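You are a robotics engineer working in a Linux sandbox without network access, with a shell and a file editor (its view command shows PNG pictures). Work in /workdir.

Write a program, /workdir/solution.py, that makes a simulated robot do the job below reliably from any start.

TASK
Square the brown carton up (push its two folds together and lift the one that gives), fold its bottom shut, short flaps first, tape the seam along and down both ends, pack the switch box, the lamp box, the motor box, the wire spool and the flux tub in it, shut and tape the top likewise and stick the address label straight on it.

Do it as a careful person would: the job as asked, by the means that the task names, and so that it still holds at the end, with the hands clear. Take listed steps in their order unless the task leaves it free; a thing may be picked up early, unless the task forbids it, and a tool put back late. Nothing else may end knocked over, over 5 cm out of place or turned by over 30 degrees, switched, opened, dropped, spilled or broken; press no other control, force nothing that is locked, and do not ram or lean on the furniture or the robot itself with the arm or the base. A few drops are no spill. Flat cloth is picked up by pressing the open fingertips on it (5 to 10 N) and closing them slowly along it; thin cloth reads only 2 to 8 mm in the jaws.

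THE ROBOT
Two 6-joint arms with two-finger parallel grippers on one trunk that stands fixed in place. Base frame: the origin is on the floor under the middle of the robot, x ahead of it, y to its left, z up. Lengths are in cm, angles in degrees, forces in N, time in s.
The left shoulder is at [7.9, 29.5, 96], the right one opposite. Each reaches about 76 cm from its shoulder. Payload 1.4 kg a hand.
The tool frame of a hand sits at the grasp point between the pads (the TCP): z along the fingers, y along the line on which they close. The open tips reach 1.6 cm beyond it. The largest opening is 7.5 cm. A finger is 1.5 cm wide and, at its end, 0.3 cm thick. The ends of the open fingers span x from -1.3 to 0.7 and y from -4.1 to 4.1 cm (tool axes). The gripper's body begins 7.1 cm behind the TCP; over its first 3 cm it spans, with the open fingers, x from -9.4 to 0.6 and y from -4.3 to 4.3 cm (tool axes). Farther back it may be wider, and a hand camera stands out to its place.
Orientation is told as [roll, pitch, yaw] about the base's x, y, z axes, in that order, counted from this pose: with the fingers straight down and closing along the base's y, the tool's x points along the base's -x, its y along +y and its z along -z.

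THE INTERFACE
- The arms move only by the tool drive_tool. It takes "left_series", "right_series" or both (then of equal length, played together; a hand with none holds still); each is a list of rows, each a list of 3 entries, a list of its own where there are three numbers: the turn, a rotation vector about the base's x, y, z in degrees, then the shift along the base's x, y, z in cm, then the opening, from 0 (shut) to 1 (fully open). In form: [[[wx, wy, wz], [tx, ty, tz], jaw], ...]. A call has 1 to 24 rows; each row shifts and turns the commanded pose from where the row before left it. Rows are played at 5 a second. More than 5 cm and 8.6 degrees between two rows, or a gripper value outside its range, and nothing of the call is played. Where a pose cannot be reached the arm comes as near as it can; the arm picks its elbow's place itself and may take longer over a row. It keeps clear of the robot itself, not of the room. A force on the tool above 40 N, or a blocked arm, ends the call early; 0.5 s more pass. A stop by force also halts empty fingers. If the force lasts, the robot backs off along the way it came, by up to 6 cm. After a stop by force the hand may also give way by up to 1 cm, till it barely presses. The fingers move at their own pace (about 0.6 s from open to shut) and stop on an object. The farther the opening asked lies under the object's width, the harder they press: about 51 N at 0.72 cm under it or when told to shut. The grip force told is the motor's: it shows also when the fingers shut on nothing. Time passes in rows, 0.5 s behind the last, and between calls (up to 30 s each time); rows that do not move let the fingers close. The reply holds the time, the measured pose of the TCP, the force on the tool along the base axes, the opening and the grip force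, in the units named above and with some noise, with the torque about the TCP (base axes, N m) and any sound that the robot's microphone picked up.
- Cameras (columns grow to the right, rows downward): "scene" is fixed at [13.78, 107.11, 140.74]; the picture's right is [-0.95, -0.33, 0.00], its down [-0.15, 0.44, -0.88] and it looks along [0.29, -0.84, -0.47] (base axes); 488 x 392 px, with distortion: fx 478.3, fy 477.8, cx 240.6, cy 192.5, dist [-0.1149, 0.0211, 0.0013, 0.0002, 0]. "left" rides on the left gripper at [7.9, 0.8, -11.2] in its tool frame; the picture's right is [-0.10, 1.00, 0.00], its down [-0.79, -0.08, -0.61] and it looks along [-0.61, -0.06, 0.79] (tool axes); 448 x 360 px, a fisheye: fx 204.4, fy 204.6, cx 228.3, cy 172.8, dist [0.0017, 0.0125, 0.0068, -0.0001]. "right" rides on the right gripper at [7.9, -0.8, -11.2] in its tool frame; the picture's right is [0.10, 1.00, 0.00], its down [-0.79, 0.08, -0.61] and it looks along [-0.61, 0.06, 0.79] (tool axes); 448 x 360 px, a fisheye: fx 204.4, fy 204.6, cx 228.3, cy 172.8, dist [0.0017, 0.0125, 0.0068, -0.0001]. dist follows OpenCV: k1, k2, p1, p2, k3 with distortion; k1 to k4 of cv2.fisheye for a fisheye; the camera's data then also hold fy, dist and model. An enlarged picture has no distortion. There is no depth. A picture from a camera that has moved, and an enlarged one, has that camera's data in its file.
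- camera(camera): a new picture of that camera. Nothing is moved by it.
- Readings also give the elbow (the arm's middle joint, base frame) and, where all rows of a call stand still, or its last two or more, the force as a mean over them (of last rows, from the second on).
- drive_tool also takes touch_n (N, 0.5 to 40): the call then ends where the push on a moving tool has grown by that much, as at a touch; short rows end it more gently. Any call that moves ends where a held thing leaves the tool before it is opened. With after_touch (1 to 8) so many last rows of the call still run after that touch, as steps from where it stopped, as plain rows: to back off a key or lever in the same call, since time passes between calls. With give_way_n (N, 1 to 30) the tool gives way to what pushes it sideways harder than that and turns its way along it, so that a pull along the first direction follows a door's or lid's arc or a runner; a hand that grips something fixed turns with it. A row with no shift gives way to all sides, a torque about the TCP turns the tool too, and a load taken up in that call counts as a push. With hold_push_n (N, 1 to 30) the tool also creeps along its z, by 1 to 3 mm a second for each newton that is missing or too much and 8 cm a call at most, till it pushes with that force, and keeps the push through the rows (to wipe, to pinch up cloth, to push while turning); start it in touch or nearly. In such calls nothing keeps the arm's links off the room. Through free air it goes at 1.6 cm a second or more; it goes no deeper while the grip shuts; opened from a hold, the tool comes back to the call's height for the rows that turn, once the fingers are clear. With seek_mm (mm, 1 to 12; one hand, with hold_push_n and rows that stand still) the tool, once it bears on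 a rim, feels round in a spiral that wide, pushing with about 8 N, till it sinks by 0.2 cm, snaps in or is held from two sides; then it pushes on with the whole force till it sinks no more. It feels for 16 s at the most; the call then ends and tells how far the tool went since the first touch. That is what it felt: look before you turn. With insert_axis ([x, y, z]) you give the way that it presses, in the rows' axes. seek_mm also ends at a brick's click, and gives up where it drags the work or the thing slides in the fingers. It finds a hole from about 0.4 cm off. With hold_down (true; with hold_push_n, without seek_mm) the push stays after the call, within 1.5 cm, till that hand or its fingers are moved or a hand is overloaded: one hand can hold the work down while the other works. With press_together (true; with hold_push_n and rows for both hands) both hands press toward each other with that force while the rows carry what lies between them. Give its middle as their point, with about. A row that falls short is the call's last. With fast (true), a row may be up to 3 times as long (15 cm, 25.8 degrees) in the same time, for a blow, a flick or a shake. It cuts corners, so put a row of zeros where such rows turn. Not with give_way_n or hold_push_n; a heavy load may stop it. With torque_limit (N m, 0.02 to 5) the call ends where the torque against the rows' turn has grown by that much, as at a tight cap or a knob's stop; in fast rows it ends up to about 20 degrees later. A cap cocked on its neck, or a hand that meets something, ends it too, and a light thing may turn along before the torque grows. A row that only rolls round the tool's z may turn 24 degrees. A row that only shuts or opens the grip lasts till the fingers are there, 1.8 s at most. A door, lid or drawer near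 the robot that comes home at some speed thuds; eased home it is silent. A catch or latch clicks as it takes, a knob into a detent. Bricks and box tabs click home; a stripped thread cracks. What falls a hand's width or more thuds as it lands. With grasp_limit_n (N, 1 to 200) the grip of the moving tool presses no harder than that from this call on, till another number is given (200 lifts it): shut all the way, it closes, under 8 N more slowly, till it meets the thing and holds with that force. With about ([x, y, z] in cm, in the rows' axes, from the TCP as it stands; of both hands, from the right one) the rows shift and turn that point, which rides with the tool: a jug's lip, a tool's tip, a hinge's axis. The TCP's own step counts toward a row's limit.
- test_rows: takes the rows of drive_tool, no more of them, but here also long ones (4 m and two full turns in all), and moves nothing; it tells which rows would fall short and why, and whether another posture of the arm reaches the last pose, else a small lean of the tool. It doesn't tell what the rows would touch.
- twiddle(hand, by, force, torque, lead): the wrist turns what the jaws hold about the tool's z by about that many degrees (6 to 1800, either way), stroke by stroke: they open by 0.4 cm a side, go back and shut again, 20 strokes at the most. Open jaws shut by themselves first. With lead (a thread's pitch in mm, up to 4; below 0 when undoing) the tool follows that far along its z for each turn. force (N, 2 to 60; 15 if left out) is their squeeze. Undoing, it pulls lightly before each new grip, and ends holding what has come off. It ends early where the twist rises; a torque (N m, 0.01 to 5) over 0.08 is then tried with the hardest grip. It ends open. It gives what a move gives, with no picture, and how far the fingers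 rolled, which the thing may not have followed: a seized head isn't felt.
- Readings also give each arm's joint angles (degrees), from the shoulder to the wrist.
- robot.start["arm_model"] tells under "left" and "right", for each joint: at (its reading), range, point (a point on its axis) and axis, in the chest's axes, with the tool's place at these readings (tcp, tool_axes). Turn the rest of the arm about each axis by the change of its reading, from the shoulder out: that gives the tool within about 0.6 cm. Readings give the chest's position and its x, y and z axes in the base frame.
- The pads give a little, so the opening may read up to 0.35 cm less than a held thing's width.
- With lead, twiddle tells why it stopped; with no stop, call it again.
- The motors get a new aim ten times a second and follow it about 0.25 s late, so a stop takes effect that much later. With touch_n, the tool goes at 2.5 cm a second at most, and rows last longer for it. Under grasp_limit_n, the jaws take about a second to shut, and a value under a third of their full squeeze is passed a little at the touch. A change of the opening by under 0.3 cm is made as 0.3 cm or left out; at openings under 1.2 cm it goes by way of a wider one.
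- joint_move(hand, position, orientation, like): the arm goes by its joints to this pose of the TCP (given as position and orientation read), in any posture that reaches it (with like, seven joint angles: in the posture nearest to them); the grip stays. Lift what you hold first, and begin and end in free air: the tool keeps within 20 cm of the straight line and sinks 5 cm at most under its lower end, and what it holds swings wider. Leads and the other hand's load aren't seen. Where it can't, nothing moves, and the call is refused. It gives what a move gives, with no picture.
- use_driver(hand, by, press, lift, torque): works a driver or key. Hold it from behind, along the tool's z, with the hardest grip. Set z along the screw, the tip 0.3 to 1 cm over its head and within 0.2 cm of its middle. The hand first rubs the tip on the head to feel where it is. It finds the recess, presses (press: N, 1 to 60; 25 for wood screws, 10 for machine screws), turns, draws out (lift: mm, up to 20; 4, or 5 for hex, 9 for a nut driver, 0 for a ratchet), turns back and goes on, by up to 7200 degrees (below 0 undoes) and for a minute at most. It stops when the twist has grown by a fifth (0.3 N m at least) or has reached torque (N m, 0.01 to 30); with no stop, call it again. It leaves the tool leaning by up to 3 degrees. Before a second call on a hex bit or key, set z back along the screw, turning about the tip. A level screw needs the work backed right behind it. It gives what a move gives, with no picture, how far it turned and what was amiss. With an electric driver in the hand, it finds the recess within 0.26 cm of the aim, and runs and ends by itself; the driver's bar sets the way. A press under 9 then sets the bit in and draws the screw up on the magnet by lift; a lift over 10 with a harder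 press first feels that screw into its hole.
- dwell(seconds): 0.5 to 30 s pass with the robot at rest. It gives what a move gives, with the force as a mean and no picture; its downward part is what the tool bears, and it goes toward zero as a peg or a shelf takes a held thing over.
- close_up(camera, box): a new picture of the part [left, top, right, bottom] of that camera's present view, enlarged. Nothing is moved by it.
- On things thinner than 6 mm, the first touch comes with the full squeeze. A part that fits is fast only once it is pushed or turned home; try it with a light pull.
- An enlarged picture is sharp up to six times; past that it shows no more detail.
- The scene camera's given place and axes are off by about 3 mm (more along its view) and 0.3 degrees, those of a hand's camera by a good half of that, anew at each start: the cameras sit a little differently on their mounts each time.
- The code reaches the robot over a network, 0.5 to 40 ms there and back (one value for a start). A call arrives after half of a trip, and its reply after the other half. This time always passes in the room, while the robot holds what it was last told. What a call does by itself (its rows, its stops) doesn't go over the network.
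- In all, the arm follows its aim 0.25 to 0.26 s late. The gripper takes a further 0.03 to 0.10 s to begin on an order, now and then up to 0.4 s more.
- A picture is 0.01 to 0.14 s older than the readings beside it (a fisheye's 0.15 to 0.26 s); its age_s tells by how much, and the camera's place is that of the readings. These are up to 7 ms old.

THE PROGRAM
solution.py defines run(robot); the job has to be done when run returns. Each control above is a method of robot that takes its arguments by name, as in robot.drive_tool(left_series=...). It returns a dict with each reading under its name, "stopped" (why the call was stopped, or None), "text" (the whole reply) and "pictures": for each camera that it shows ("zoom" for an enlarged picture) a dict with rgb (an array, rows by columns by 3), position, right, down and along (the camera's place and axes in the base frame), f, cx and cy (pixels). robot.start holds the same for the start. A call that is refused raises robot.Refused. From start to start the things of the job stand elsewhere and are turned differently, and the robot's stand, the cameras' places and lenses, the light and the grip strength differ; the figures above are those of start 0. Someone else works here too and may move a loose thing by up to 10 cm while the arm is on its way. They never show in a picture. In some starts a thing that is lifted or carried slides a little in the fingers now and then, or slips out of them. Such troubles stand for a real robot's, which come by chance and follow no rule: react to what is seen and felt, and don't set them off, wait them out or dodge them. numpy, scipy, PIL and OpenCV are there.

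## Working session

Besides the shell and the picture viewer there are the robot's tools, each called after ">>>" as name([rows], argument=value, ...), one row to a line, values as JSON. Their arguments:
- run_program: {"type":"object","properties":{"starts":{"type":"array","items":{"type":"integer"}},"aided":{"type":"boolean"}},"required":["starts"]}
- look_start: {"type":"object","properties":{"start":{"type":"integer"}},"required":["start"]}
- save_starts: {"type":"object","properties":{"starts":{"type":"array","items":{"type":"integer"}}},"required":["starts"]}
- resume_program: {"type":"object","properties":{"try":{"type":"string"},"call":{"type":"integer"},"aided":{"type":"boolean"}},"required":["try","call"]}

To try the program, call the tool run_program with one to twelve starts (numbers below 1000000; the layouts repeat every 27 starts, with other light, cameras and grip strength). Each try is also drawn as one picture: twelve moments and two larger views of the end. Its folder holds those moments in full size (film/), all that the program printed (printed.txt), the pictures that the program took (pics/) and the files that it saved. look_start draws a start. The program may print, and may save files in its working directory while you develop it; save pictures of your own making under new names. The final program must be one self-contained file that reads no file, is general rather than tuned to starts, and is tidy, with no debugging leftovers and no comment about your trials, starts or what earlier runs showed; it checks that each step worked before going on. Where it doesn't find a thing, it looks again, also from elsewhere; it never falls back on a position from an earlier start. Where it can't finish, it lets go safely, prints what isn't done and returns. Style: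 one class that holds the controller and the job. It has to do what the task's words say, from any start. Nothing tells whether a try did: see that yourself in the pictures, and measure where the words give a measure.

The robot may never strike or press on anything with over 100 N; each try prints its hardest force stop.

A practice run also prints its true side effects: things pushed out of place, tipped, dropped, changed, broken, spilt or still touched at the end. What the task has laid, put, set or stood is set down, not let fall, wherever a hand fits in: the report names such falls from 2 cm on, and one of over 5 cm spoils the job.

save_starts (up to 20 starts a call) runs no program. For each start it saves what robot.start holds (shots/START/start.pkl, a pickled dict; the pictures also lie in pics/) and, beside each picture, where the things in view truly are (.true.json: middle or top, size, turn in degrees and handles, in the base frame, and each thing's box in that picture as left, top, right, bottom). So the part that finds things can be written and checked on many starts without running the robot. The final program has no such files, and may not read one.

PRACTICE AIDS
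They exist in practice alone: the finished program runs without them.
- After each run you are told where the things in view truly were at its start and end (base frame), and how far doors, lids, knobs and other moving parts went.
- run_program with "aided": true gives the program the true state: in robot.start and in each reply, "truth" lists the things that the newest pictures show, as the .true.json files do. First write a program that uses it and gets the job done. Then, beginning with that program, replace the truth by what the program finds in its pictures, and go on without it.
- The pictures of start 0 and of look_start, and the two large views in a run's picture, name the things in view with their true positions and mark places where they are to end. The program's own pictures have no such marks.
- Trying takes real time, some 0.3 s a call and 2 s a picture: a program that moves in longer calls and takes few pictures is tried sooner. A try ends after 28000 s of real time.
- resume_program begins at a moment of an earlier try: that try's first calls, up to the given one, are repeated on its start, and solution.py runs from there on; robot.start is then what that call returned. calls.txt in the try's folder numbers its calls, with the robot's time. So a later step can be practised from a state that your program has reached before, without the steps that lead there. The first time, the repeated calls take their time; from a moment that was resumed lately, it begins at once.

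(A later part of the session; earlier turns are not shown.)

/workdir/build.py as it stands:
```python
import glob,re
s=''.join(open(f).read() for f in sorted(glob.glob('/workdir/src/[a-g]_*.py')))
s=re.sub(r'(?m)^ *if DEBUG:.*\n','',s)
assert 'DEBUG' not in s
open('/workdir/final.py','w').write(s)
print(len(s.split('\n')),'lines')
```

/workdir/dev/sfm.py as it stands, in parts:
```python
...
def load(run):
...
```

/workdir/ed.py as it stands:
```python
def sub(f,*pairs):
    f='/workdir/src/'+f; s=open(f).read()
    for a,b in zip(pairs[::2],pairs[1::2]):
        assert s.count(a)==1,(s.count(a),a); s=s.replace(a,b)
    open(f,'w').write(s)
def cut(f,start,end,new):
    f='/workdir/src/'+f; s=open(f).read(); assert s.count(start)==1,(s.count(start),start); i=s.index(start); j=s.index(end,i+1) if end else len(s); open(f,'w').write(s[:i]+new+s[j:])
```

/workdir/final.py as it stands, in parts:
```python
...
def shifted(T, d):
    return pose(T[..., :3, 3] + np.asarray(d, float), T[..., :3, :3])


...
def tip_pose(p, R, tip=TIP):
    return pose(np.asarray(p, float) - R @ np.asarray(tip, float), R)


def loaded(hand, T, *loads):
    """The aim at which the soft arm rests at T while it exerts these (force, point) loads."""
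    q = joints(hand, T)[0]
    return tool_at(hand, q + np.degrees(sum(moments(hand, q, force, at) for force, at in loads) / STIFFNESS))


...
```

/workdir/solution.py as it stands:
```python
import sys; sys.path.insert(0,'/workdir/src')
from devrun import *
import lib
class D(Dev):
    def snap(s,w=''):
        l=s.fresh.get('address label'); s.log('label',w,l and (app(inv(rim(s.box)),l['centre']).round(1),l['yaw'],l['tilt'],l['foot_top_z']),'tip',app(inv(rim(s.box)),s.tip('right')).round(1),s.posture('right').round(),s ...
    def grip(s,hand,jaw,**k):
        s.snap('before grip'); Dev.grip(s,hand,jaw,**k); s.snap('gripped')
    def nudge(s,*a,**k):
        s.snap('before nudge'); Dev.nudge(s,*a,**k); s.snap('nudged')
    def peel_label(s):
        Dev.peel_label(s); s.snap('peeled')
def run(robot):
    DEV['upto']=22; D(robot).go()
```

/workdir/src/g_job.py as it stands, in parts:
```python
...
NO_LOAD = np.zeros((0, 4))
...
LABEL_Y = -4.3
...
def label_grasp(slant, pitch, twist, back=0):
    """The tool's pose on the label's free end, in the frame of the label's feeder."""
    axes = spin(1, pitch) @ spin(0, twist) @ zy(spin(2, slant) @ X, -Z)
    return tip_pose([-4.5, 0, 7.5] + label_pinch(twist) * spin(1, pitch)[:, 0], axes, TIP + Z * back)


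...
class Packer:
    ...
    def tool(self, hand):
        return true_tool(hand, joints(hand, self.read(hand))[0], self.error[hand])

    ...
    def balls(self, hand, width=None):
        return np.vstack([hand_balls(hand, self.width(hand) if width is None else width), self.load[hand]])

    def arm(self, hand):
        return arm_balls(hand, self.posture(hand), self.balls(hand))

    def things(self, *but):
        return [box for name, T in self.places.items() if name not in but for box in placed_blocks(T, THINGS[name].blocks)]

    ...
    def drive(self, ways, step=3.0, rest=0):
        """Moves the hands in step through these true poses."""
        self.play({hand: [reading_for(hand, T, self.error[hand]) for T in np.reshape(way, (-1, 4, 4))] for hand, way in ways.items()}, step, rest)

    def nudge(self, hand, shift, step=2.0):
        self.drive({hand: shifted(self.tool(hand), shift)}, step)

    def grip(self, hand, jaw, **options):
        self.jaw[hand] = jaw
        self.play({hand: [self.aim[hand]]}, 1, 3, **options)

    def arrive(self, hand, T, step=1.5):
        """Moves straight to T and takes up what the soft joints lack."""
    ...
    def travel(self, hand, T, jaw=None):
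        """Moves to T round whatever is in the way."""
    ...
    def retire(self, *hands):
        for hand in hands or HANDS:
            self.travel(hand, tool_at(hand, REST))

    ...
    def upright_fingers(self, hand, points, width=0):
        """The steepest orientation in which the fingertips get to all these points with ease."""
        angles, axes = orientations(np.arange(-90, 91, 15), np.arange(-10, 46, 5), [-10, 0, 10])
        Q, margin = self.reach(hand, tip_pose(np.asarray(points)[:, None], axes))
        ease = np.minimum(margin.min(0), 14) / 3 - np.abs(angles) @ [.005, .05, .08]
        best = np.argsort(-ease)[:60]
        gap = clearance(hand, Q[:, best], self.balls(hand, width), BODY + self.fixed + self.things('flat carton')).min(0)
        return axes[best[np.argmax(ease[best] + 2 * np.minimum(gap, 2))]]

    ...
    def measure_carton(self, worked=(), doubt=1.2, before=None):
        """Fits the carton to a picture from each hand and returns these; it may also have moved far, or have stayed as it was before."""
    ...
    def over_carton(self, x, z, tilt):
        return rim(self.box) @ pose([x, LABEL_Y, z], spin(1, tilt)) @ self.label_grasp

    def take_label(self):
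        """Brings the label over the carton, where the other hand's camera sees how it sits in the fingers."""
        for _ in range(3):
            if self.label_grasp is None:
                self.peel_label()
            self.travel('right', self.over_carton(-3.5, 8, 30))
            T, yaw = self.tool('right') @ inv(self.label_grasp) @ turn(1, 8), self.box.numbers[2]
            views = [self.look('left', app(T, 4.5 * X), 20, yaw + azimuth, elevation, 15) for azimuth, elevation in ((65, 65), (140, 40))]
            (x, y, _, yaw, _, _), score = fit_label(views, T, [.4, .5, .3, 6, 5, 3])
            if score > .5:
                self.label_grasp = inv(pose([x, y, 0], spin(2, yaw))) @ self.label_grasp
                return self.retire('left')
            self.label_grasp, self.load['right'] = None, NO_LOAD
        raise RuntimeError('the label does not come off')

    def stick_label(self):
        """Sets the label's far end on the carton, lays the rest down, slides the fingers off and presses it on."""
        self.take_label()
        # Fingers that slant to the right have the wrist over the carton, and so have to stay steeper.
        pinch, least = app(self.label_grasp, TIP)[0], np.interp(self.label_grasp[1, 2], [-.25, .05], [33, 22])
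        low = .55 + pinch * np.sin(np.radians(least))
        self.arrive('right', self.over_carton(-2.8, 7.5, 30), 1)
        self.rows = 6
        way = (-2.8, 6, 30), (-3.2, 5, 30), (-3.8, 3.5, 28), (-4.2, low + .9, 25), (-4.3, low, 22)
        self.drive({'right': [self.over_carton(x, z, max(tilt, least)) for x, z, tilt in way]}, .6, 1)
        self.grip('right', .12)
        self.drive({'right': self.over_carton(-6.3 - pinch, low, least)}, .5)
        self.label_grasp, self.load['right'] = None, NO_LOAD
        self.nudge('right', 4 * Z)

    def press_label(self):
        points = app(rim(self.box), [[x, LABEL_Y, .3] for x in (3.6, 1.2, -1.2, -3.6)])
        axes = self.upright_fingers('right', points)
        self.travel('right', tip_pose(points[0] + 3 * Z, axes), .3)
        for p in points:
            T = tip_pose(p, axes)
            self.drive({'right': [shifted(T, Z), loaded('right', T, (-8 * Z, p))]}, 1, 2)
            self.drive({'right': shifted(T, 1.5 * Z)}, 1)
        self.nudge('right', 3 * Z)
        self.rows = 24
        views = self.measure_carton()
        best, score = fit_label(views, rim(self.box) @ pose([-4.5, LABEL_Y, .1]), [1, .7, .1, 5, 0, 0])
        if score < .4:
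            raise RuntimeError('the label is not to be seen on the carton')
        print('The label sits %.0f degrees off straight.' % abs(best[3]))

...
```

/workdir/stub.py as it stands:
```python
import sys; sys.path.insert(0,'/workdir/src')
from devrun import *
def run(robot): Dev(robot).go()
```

```bash
cd /workdir; export OMP_NUM_THREADS=1 OPENBLAS_NUM_THREADS=1; grep -n "upright_fingers" src/g_job.py; grep -n "^def clearance" -A16 src/a_geo.py; cat fake.py | head -70; cat fk.sh
```

```text
294:    def upright_fingers(self, hand, points, width=0):
484:            axes = {hand: self.upright_fingers(hand, points[hand][::4]) for hand in HANDS}
980:        axes = self.upright_fingers('right', points)
230:def clearance(hand, Q, balls, boxes, other=None):
231-    """The least gap between the arm at these joint angles and boxes, its own upper arm and the other arm."""
232-    P, r = arm_balls(hand, Q, balls)
233-    n = len(balls)
234-    gap = ball_gap(P[..., :n, :], r[:n], P[..., -5:, :], r[-5:]) + 1
235-    for T, half in boxes:
236-        gap = np.minimum(gap, (box_gap(P, T, half) - r).min(-1))
237-    if other is not None:
238-        gap = np.minimum(gap, ball_gap(P, r, *other) - 1)
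239-    return gap
"""kinematic stand-in for the robot, to catch slips of the pen"""
import sys; sys.path.insert(0,'/workdir/src')
from devrun import *
import lib
n=int(sys.argv[1]); os.makedirs('/tmp/fake_start%d'%n,exist_ok=True); os.chdir('/tmp/fake_start%d'%n)
V,truth=balanced(n); found={**pickle.load(open('/workdir/found0.pkl','rb')),**pickle.load(open('/workdir/found1.pkl','rb'))}[n]
lib.loaded=lambda h,T,*l: T
lib.fit_carton=lambda v,b,*a:(b,.8); lib.search_carton=lambda v,b,w:[b]; lib.evidence=lambda v,b:50; lib.tape_shown=lambda v,b:np.ones(3); lib.fit_label=lambda *a:(np.zeros(6),1)
class Fake:
    def __init__(s): s.T={h:tool_at(h,REST) for h in HANDS}; s.w={h:0 for h in HANDS}; s.t=0; s.start=s.reply()
    def reply(s):
        r=dict(time_s=s.t,stopped=None,text='heard: rip, snap')
        for h in HANDS: r[h+'_position']=s.T[h][:3,3]; r[h+'_orientation']=Rotation.from_matrix(s.T[h][:3,:3]@DOWN).as_euler('xyz',degrees=True); r[h+'_width']=s.w[h]
        return r
    Refused=KeyError
    def dwell(s,seconds): s.t+=seconds; return s.reply()
    def drive_tool(s,**k):
        for h in HANDS:
            for w,t,j in k.get(h+'_series',[]):
                assert norm(w)<8.6 and norm(t)<5 and 0<=j<=1
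                s.T[h]=pose(s.T[h][:3,3]+t,rmat(w)@s.T[h][:3,:3]); s.w[h]=max(j*7.5,getattr(s,'obj',{}).get(h,0))
        s.t+=.5+.2*max(len(k.get(h+'_series',[])) for h in HANDS); return s.reply()
class FDev(Dev):
    def flush(s): pass
    def see(s,h): s.pics=getattr(s,'pics',0)+1
    def look(s,h,t,far,az=0,el=90,lee=25):
        Dev.look(s,h,t,far,az,el,lee); d=(s.tool(h)@s.mount[h])[:3,3]-t; s.log('  looked',h,s.where()[8:],'%.0f %.0f %.0f want'%(norm(d),np.degrees(np.arctan2(d[1],d[0])),np.degrees(np.arcsin(unit(d)[2]))),round(far),round(az),el)
    def check_gun(s): pass
    def in_carton(s,name):
        S=rim(s.box)
        if name=='lamp box':
            for el in (90,105): s.look('left', app(S, -9 * Z), 32, yaw_of(S), el, 8)
        return True
    def measure_carton(s,*a,**k): return Packer.measure_carton(s,*a,**k)
    def find(s,name,hand): s.look(hand,app(s.places[name],Z*THINGS[name].level),22+.6*norm(THINGS[name].lines[:,:2]).max()); return s.places[name]
    def still_there(s,name,hand): s.robot.obj={hand:2.6 if name=='tape gun' else s.plan_pick(name)[2]}; return True
    def grip(s,h,j,**k):
        Dev.grip(s,h,j,**k); 
        if j>0: s.robot.obj={}
    def survey(s):
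        s.error=pickle.load(open('/workdir/runs/076_start%d/err.pkl'%n,'rb')); s.mount={v.hand:v.mount for v in V}; s.edge,end=bench_edges(V); s.fixed=[block(-50,150,end-20,end,0,200)]
        s.places={k:found[k] if k=='board' else true_pose(truth,k) for k in THINGS}; s.fixed.append(block(s.edge,120,s.places['tray'][1,3]+19,120,74,83)); s.gun_home=s.places['tape gun']; s.share_out_bench()
    def push_folds(s):
        tip=s.tip; s.tip=lambda h,t=TIP: tip(h,t)+[0,SIDE[h]*.9,0]; r=Dev.push_folds(s); del s.tip; return r
    def drive(s,ways,*a,**k):
        Dev.drive(s,ways,*a,**k)
        for h in ways:
            B=s.balls(h); B=B[(B[:,2]<-1)|(np.arange(len(B))>=len(B)-len(s.load[h]))]; Q=joints(h,np.reshape(ways[h],(-1,4,4)))[0]
            g=clearance(h,Q,B,BODY+s.fixed+s.things('flat carton','tape gun','label',*(SLOTS if 'pack' in s.where() else []),'tray'),None).min(); o=ball_gap(*s.arm(h),*s.arm(OTHER[h]))
            if g<.8 or o<1: s.log('  close',h,s.where(),'%.1f other %.1f'%(g,o))
d=FDev(Fake()); d.go(); print('pics',d.pics); print(open('log.txt').read() if len(sys.argv)>2 else '')
#!/bin/bash
export OMP_NUM_THREADS=1 OPENBLAS_NUM_THREADS=1
echo 0 2 5 6 7 8 9 13 14 21 23 25 | tr ' ' '\n' | xargs -P2 -I{} sh -c 'python fake.py {} >/dev/null 2>/tmp/fake_err{}.txt'
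for n in 0 2 5 6 7 8 9 13 14 21 23 25; do echo -n "$n "; grep -h "$1\|FAILED" /tmp/fake_start$n/log.txt | cut -c1-130 | head -3; tail -1 /tmp/fake_err$n.txt; done
```

```bash
cd /workdir; export OMP_NUM_THREADS=1 OPENBLAS_NUM_THREADS=1; cat > t.py <<'E'
from ed import *
sub('g_job.py',"def upright_fingers(self, hand, points, width=0):","def upright_fingers(self, hand, points, other=None):",
"self.balls(hand, width), BODY + self.fixed + self.things('flat carton')).min(0)","self.balls(hand, 0), BODY + self.fixed + self.things('flat carton'), other).min(0)")
cut('g_job.py',"    def stick_label(self):","        self.rows = 24\n        views = self.measure_carton()\n        best, score = fit_label",
'''    def press_on_label(self, hand, *places):
        """Presses the fingertips on the label at these places along it, and stays on the last."""
        points = app(rim(self.box), [[x, LABEL_Y, .3] for x in places])
        axes = self.upright_fingers(hand, points, self.arm(OTHER[hand]))
        self.travel(hand, tip_pose(points[0] + 4 * Z, axes), .3)
        for p in points:
            T = tip_pose(p, axes)
            self.drive({hand: [shifted(self.tool(hand), 1.2 * Z * (p is not points[0])), shifted(T, 1.2 * Z), loaded(hand, T, (-8 * Z, p))]}, 1, 2)

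    def stick_label(self):
        """Lays the label on, far end first; the left hand holds it down while the right one slides off its glue."""
        self.take_label()
        # Fingers that slant to the right have the wrist over the carton, and so have to stay steeper.
        pinch, least = app(self.label_grasp, TIP)[0], np.interp(self.label_grasp[1, 2], [-.25, .05], [33, 22])
        low = .55 + pinch * np.sin(np.radians(least))
        self.arrive('right', self.over_carton(-2.8, 7.5, 30), 1)
        self.rows = 6
        way = (-2.8, 6, 30), (-3.2, 5, 30), (-3.8, 3.5, 28), (-4.2, low + .9, 25), (-4.3, low, 22)
        self.drive({'right': [self.over_carton(x, z, max(tilt, least)) for x, z, tilt in way]}, .6, 1)
        self.load['right'] = NO_LOAD
        with suppress(RuntimeError):
            self.press_on_label('left', 2.5)
        self.grip('right', .12)
        self.drive({'right': self.over_carton(-6.3 - pinch, low, least)}, .5)
        self.label_grasp = None
        for hand in 'right', 'left':
            self.nudge(hand, 4 * Z)

    def press_label(self):
        self.retire('left')
        self.press_on_label('right', 3.6, 1.2, -1.2, -3.6)
        self.nudge('right', 4 * Z)
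''')
sub('g_job.py',"""        for p in points:
            T = tip_pose(p, axes)
            self.drive({hand: [shifted(self.tool(hand), 1.2 * Z * (p is not points[0])), shifted(T, 1.2 * Z), loaded(hand, T, (-8 * Z, p))]}, 1, 2)
""","""        for before, p in zip([points[0], *points], points):
            self.drive({hand: [tip_pose(before + 1.5 * Z, axes), tip_pose(p + Z, axes), loaded(hand, tip_pose(p, axes), (-8 * Z, p))]}, 1, 2)
""","                return self.retire('left')\n            self.label_grasp, self.load","                return\n            self.label_grasp, self.load")
E
python t.py; sed -i 's/^lib.fit_carton=/lib.swung_grasp=lambda *a:None\nlib.fit_carton=/' fake.py; sed -n '/def take_label/,/tidying up/p' src/g_job.py; time ./fk.sh "TROUBLE\|beyond.*label\|failed\|slow\|close.*label"
```

```text
    def take_label(self):
        """Brings the label over the carton, where the other hand's camera sees how it sits in the fingers."""
        for _ in range(3):
            if self.label_grasp is None:
                self.peel_label()
            self.travel('right', self.over_carton(-3.5, 8, 30))
            T, yaw = self.tool('right') @ inv(self.label_grasp) @ turn(1, 8), self.box.numbers[2]
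            views = [self.look('left', app(T, 4.5 * X), 20, yaw + azimuth, elevation, 15) for azimuth, elevation in ((65, 65), (140, 40))]
            (x, y, _, yaw, _, _), score = fit_label(views, T, [.4, .5, .3, 6, 5, 3])
            if score > .5:
                self.label_grasp = inv(pose([x, y, 0], spin(2, yaw))) @ self.label_grasp
                return
            self.label_grasp, self.load['right'] = None, NO_LOAD
        raise RuntimeError('the label does not come off')

    def press_on_label(self, hand, *places):
        """Presses the fingertips on the label at these places along it, and stays on the last."""
        points = app(rim(self.box), [[x, LABEL_Y, .3] for x in places])
        axes = self.upright_fingers(hand, points, self.arm(OTHER[hand]))
        self.travel(hand, tip_pose(points[0] + 4 * Z, axes), .3)
        for before, p in zip([points[0], *points], points):
            self.drive({hand: [tip_pose(before + 1.5 * Z, axes), tip_pose(p + Z, axes), loaded(hand, tip_pose(p, axes), (-8 * Z, p))]}, 1, 2)

    def stick_label(self):
        """Lays the label on, far end first; the left hand holds it down while the right one slides off its glue."""
        self.take_label()
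        # Fingers that slant to the right have the wrist over the carton, and so have to stay steeper.
        pinch, least = app(self.label_grasp, TIP)[0], np.interp(self.label_grasp[1, 2], [-.25, .05], [33, 22])
        low = .55 + pinch * np.sin(np.radians(least))
        self.arrive('right', self.over_carton(-2.8, 7.5, 30), 1)
        self.rows = 6
        way = (-2.8, 6, 30), (-3.2, 5, 30), (-3.8, 3.5, 28), (-4.2, low + .9, 25), (-4.3, low, 22)
        self.drive({'right': [self.over_carton(x, z, max(tilt, least)) for x, z, tilt in way]}, .6, 1)
        self.load['right'] = NO_LOAD
        with suppress(RuntimeError):
            self.press_on_label('left', 2.5)
        self.grip('right', .12)
        self.drive({'right': self.over_carton(-6.3 - pinch, low, least)}, .5)
        self.label_grasp = None
        for hand in 'right', 'left':
            self.nudge(hand, 4 * Z)

    def press_label(self):
        self.retire('left')
        self.press_on_label('right', 3.6, 1.2, -1.2, -3.6)
        self.nudge('right', 4 * Z)
        self.rows = 24
        views = self.measure_carton()
        best, score = fit_label(views, rim(self.box) @ pose([-4.5, LABEL_Y, .1]), [1, .7, .1, 5, 0, 0])
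        if score < .4:
            raise RuntimeError('the label is not to be seen on the carton')
        print('The label sits %.0f degrees off straight.' % abs(best[3]))

    # ------------------------------------------------------------ tidying up
0 2 5 6 7 8 9 13 #413 t820   close right attempt/stick_label/nudge 5.5 other 0.8
#414 t821   close left attempt/stick_label/nudge 5.5 other 0.7
14 21 23 25 
real	3m2.655s
user	5m36.543s
sys	0m6.363s
```

```bash
cd /workdir; export OMP_NUM_THREADS=1 OPENBLAS_NUM_THREADS=1; cat > t.py <<'E'
from ed import *
sub('g_job.py',"                return\n            self.label_grasp, self.load","                return self.retire('left')\n            self.label_grasp, self.load",
"""        self.drive({'right': self.over_carton(-6.3 - pinch, low, least)}, .5)
        self.label_grasp = None
        for hand in 'right', 'left':
            self.nudge(hand, 4 * Z)
""","""        way, self.label_grasp = [self.over_carton(x - pinch, low + z, least) for x, z in ((-6.3, 0), (-7.3, 1), (-7.5, 3.5))], None
        self.drive({'right': way}, .6)
        self.nudge('left', 4 * Z)
""")
E
python t.py; for n in 13 14; do python fake.py $n >/dev/null 2>&1 & done; wait; grep -h "TROUBLE\|beyond.*label\|failed\|slow\|close.*label" /tmp/fake_start1[34]/log.txt; sed -i "s/DEV\['upto'\]=22/DEV['upto']=20/" solution.py
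```

```text
#415 t825   close right attempt/stick_label 5.5 other 0.8
#416 t826   close left attempt/stick_label/nudge 5.5 other 0.7
```

>>> resume_program(try="106_start41", call=501, aided=true)

```text
start 41: the program ran to its end; ended at 1212 s after 83 calls; force stops 0; side effects: none; picture: runs/122_start41/film.png
truly, at the start (base frame, cm): brown carton middle [41.3, 12.8, 74.2], turned -93.0 degrees; switch box middle [39.5, 35.5, 75.6], turned -87.0 degrees; brown carton inside top [36.3, 13.0, 81.8], turned -93.0 degrees; lamp box middle [48.0, 39.3, 75.7], turned 2.0 degrees; motor box middle [47.5, 31.7, 76.1], turned -3.0 degrees; wire spool middle [32.0, 39.5, 75.8], turned 90.0 degrees; flux tub middle [32.2, 31.5, 76.3], turned -90.0 degrees; address label middle [41.8, -44.0, 81.5], turned -65.0 degrees; brown carton back bottom flap middle [31.2, -1.7, 75.1], turned to 0.0 degrees (shut 90.0, open 0.0); brown carton back wall middle [40.6, -2.2, 75.1], turned to 178.0 degrees (shut 90.0, open 0.0); brown carton front bottom flap middle [31.9, 13.2, 74.2], turned to 0.0 degrees (shut 90.0, open 0.0); brown carton left bottom flap middle [32.4, 16.2, 74.8], turned to 0.0 degrees (shut 90.0, open 0.0); brown carton left wall middle [41.4, 15.8, 74.8], turned to 2.0 degrees (shut 90.0, open 0.0); order tray middle [40.0, 35.5, 74.6], turned -90.0 degrees; brown carton back top flap middle [49.9, -2.6, 75.1], turned to 0.0 degrees (shut 90.0, open 0.0); blue tape gun middle [39.5, -21.9, 76.9], turned 0.0 degrees
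truly, at the end (base frame, cm): brown carton middle [42.5, 7.8, 79.7], turned -5.0 degrees; address label middle [41.5, -3.8, 85.5], turned -96.0 degrees; brown carton back top flap middle [41.9, -3.8, 85.3], turned to 90.1 degrees (shut 90.0, open 0.0); brown carton front top flap middle [42.1, 4.0, 85.3], turned to 90.1 degrees (shut 90.0, open 0.0); brown carton left top flap middle [35.2, 0.8, 84.9], turned to 90.4 degrees (shut 90.0, open 0.0); brown carton right top flap middle [48.9, -0.6, 84.8], turned to 92.0 degrees (shut 90.0, open 0.0); brown carton back wall middle [41.6, -7.6, 79.7], turned to 92.0 degrees (shut 90.0, open 0.0); brown carton left wall middle [31.4, 1.0, 79.7], turned to 88.0 degrees (shut 90.0, open 0.0); brown carton right wall middle [52.7, -0.8, 79.7], turned to 88.0 degrees (shut 90.0, open 0.0); order tray middle [40.0, 35.5, 74.6], turned -90.0 degrees; carton leaflet middle [73.7, -1.4, 87.3], turned -99.0 degrees; label feeder middle [45.3, -42.4, 77.7], turned -65.0 degrees; blue tape gun middle [25.0, -41.5, 76.9], turned 57.0 degrees
truly, parts that move: brown carton back bottom flap turns from 90 (shut) to 0 (open) degrees: 0 at the start, 0 to 0 on the way, 0 at the end; brown carton back wall turns from 90 (shut) to 0 (open) degrees: 178 at the start, 92 to 178 on the way, 92 at the end; brown carton front bottom flap turns from 90 (shut) to 0 (open) degrees: 0 at the start, 0 to 0 on the way, 0 at the end; brown carton left bottom flap turns from 90 (shut) to 0 (open) degrees: 0 at the start, 0 to 0 on the way, 0 at the end; brown carton left wall turns from 90 (shut) to 0 (open) degrees: 2 at the start, 2 to 88 on the way, 88 at the end; brown carton back top flap turns from 90 (shut) to 0 (open) degrees: 0 at the start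, 0 to 90.3 on the way, 90.1 at the end; brown carton right top flap turns from 90 (shut) to 0 (open) degrees: 92.4 at the start, 92 to 92.4 on the way, 92 at the end; brown carton right wall turns from 90 (shut) to 0 (open) degrees: 88 at the start, 88 to 88 on the way, 88 at the end
The label sits 1 degrees off straight.
done
```

```bash
cd /workdir; cut -c1-200 runs/122_start41/log.txt | head -50
```

```text
#0 t1048 resume (np.float64(0.03000000000000469), '/workdir/runs/106_start41/state_18.pkl')
#0 t1048 == 18 sticking the label on real 0 cpu 0
#2 t1051   found label [ 41.8 -44.2  25.1] off [-0.1 -0.2  0.2] 0.1 1.56
#2 t1051   peel (np.float64(-15.0), np.float64(25.0), np.float64(20.0))
#17 t1081   carton [ 41   0 -13  -2  91  92  90  90]  off [ 0.2 -0.1 -0.6 -0. ] [-1 -2  0  0] sc 0.73 ev 181/180
#30 t1109   carton [42  0 -5 -2 90 92 90 90]  off [ 0.1 -0.1 -0.7 -0. ] [ 0 -2  0  0] sc 0.71 ev 173/172
#35 t1128 label before grip (array([  4.1, -43.7,  -4. ]), -65.0, 0, [81.4, 81.6]) tip [  2.2 -45.3  -4.8] [ -38.   24.  161.  -56.   51. -105.] [-1.0, 2.3, -2.6] 2.6
#36 t1130 label gripped (array([  4.8, -44.3,  -3. ]), -71.0, 15, [81.5, 83.6]) tip [  2.9 -45.2  -3.4] [ -38.   23.  161.  -59.   50. -105.] [-2.8, 1.4, 3.8] 0.04
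#37 t1134 label peeled (array([  0.8, -45.6,   2.5]), -72.0, 34, [85.2, 90.8]) tip [ -0.7 -46.8   3.9] [ -46.   -8.  160.  -21.   43. -113.] [1.1, 0.3, -0.6] 0.04
#42 t1146   dbg held label [-0.  -0.2  0.2  3.  -1.6 -1.8] 1.49 [0.55 0.44]
#54 t1164 label before grip (array([ 0. , -3.7,  0.9]), -96.0, 3, [85.5, 87.3]) tip [-2.3 -3.8  0.7] [ 61.  41.  94.  36. 147. -20.] [1.5, -1.1, -0.7] 0.04
#55 t1166 label gripped (array([-0.1, -3.7,  0.8]), -96.0, 0, [85.5, 87.2]) tip [-2.1 -3.8  0.9] [ 61.  41.  94.  36. 148. -19.] [0.4, -0.8, 0.2] 0.86
#58 t1170 label before nudge (array([-0.3, -3.8,  0.2]), -96.0, 0, [85.5, 85.9]) tip [-7.7 -4.   3.9] [ 68.  38.  92.  54. 149.  -5.] [-0.9, -0.6, -2.3] 0.86
#59 t1172 label nudged (array([-0.3, -3.8,  0.2]), -96.0, 0, [85.5, 85.9]) tip [-7.8 -4.   3.9] [ 68.  38.  92.  54. 149.  -5.] [-0.2, -0.9, 0.0] 0.86
#59 t1172 == 19 pressing it down real 181 cpu 11
#77 t1200 label before nudge (array([-0.3, -3.8, -0. ]), -96.0, 0, [85.5, 85.5]) tip [-3.9 -4.5 -0.1] [33. 34. 85. 63. 91. 94.] [0.3, -1.0, 6.6] 2.24
#78 t1201 label nudged (array([-0.3, -3.8, -0. ]), -96.0, 0, [85.5, 85.5]) tip [-4.1 -4.2  3.7] [34. 32. 78. 71. 91. 94.] [-1.8, -1.7, -1.4] 2.24
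#83 t1212   carton [42  0 -5 -2 90 92 90 90]  off [ 0.1 -0.2 -0.6 -0. ] [ 0 -2  0  0] sc 0.72 ev 177/177
#83 t1212   dbg held label [-0.1  0.5 -0.1 -0.6  0.  -0. ] 1.5 [0.96 0.86]
#83 t1212 == done real 230 cpu 15
```

```bash
cd /workdir; cp stub.py solution.py; rm -rf src_bak11; cp -r src src_bak11; python build.py; wc final.py
```

```text
1912 lines
 1911 12860 98888 final.py
```

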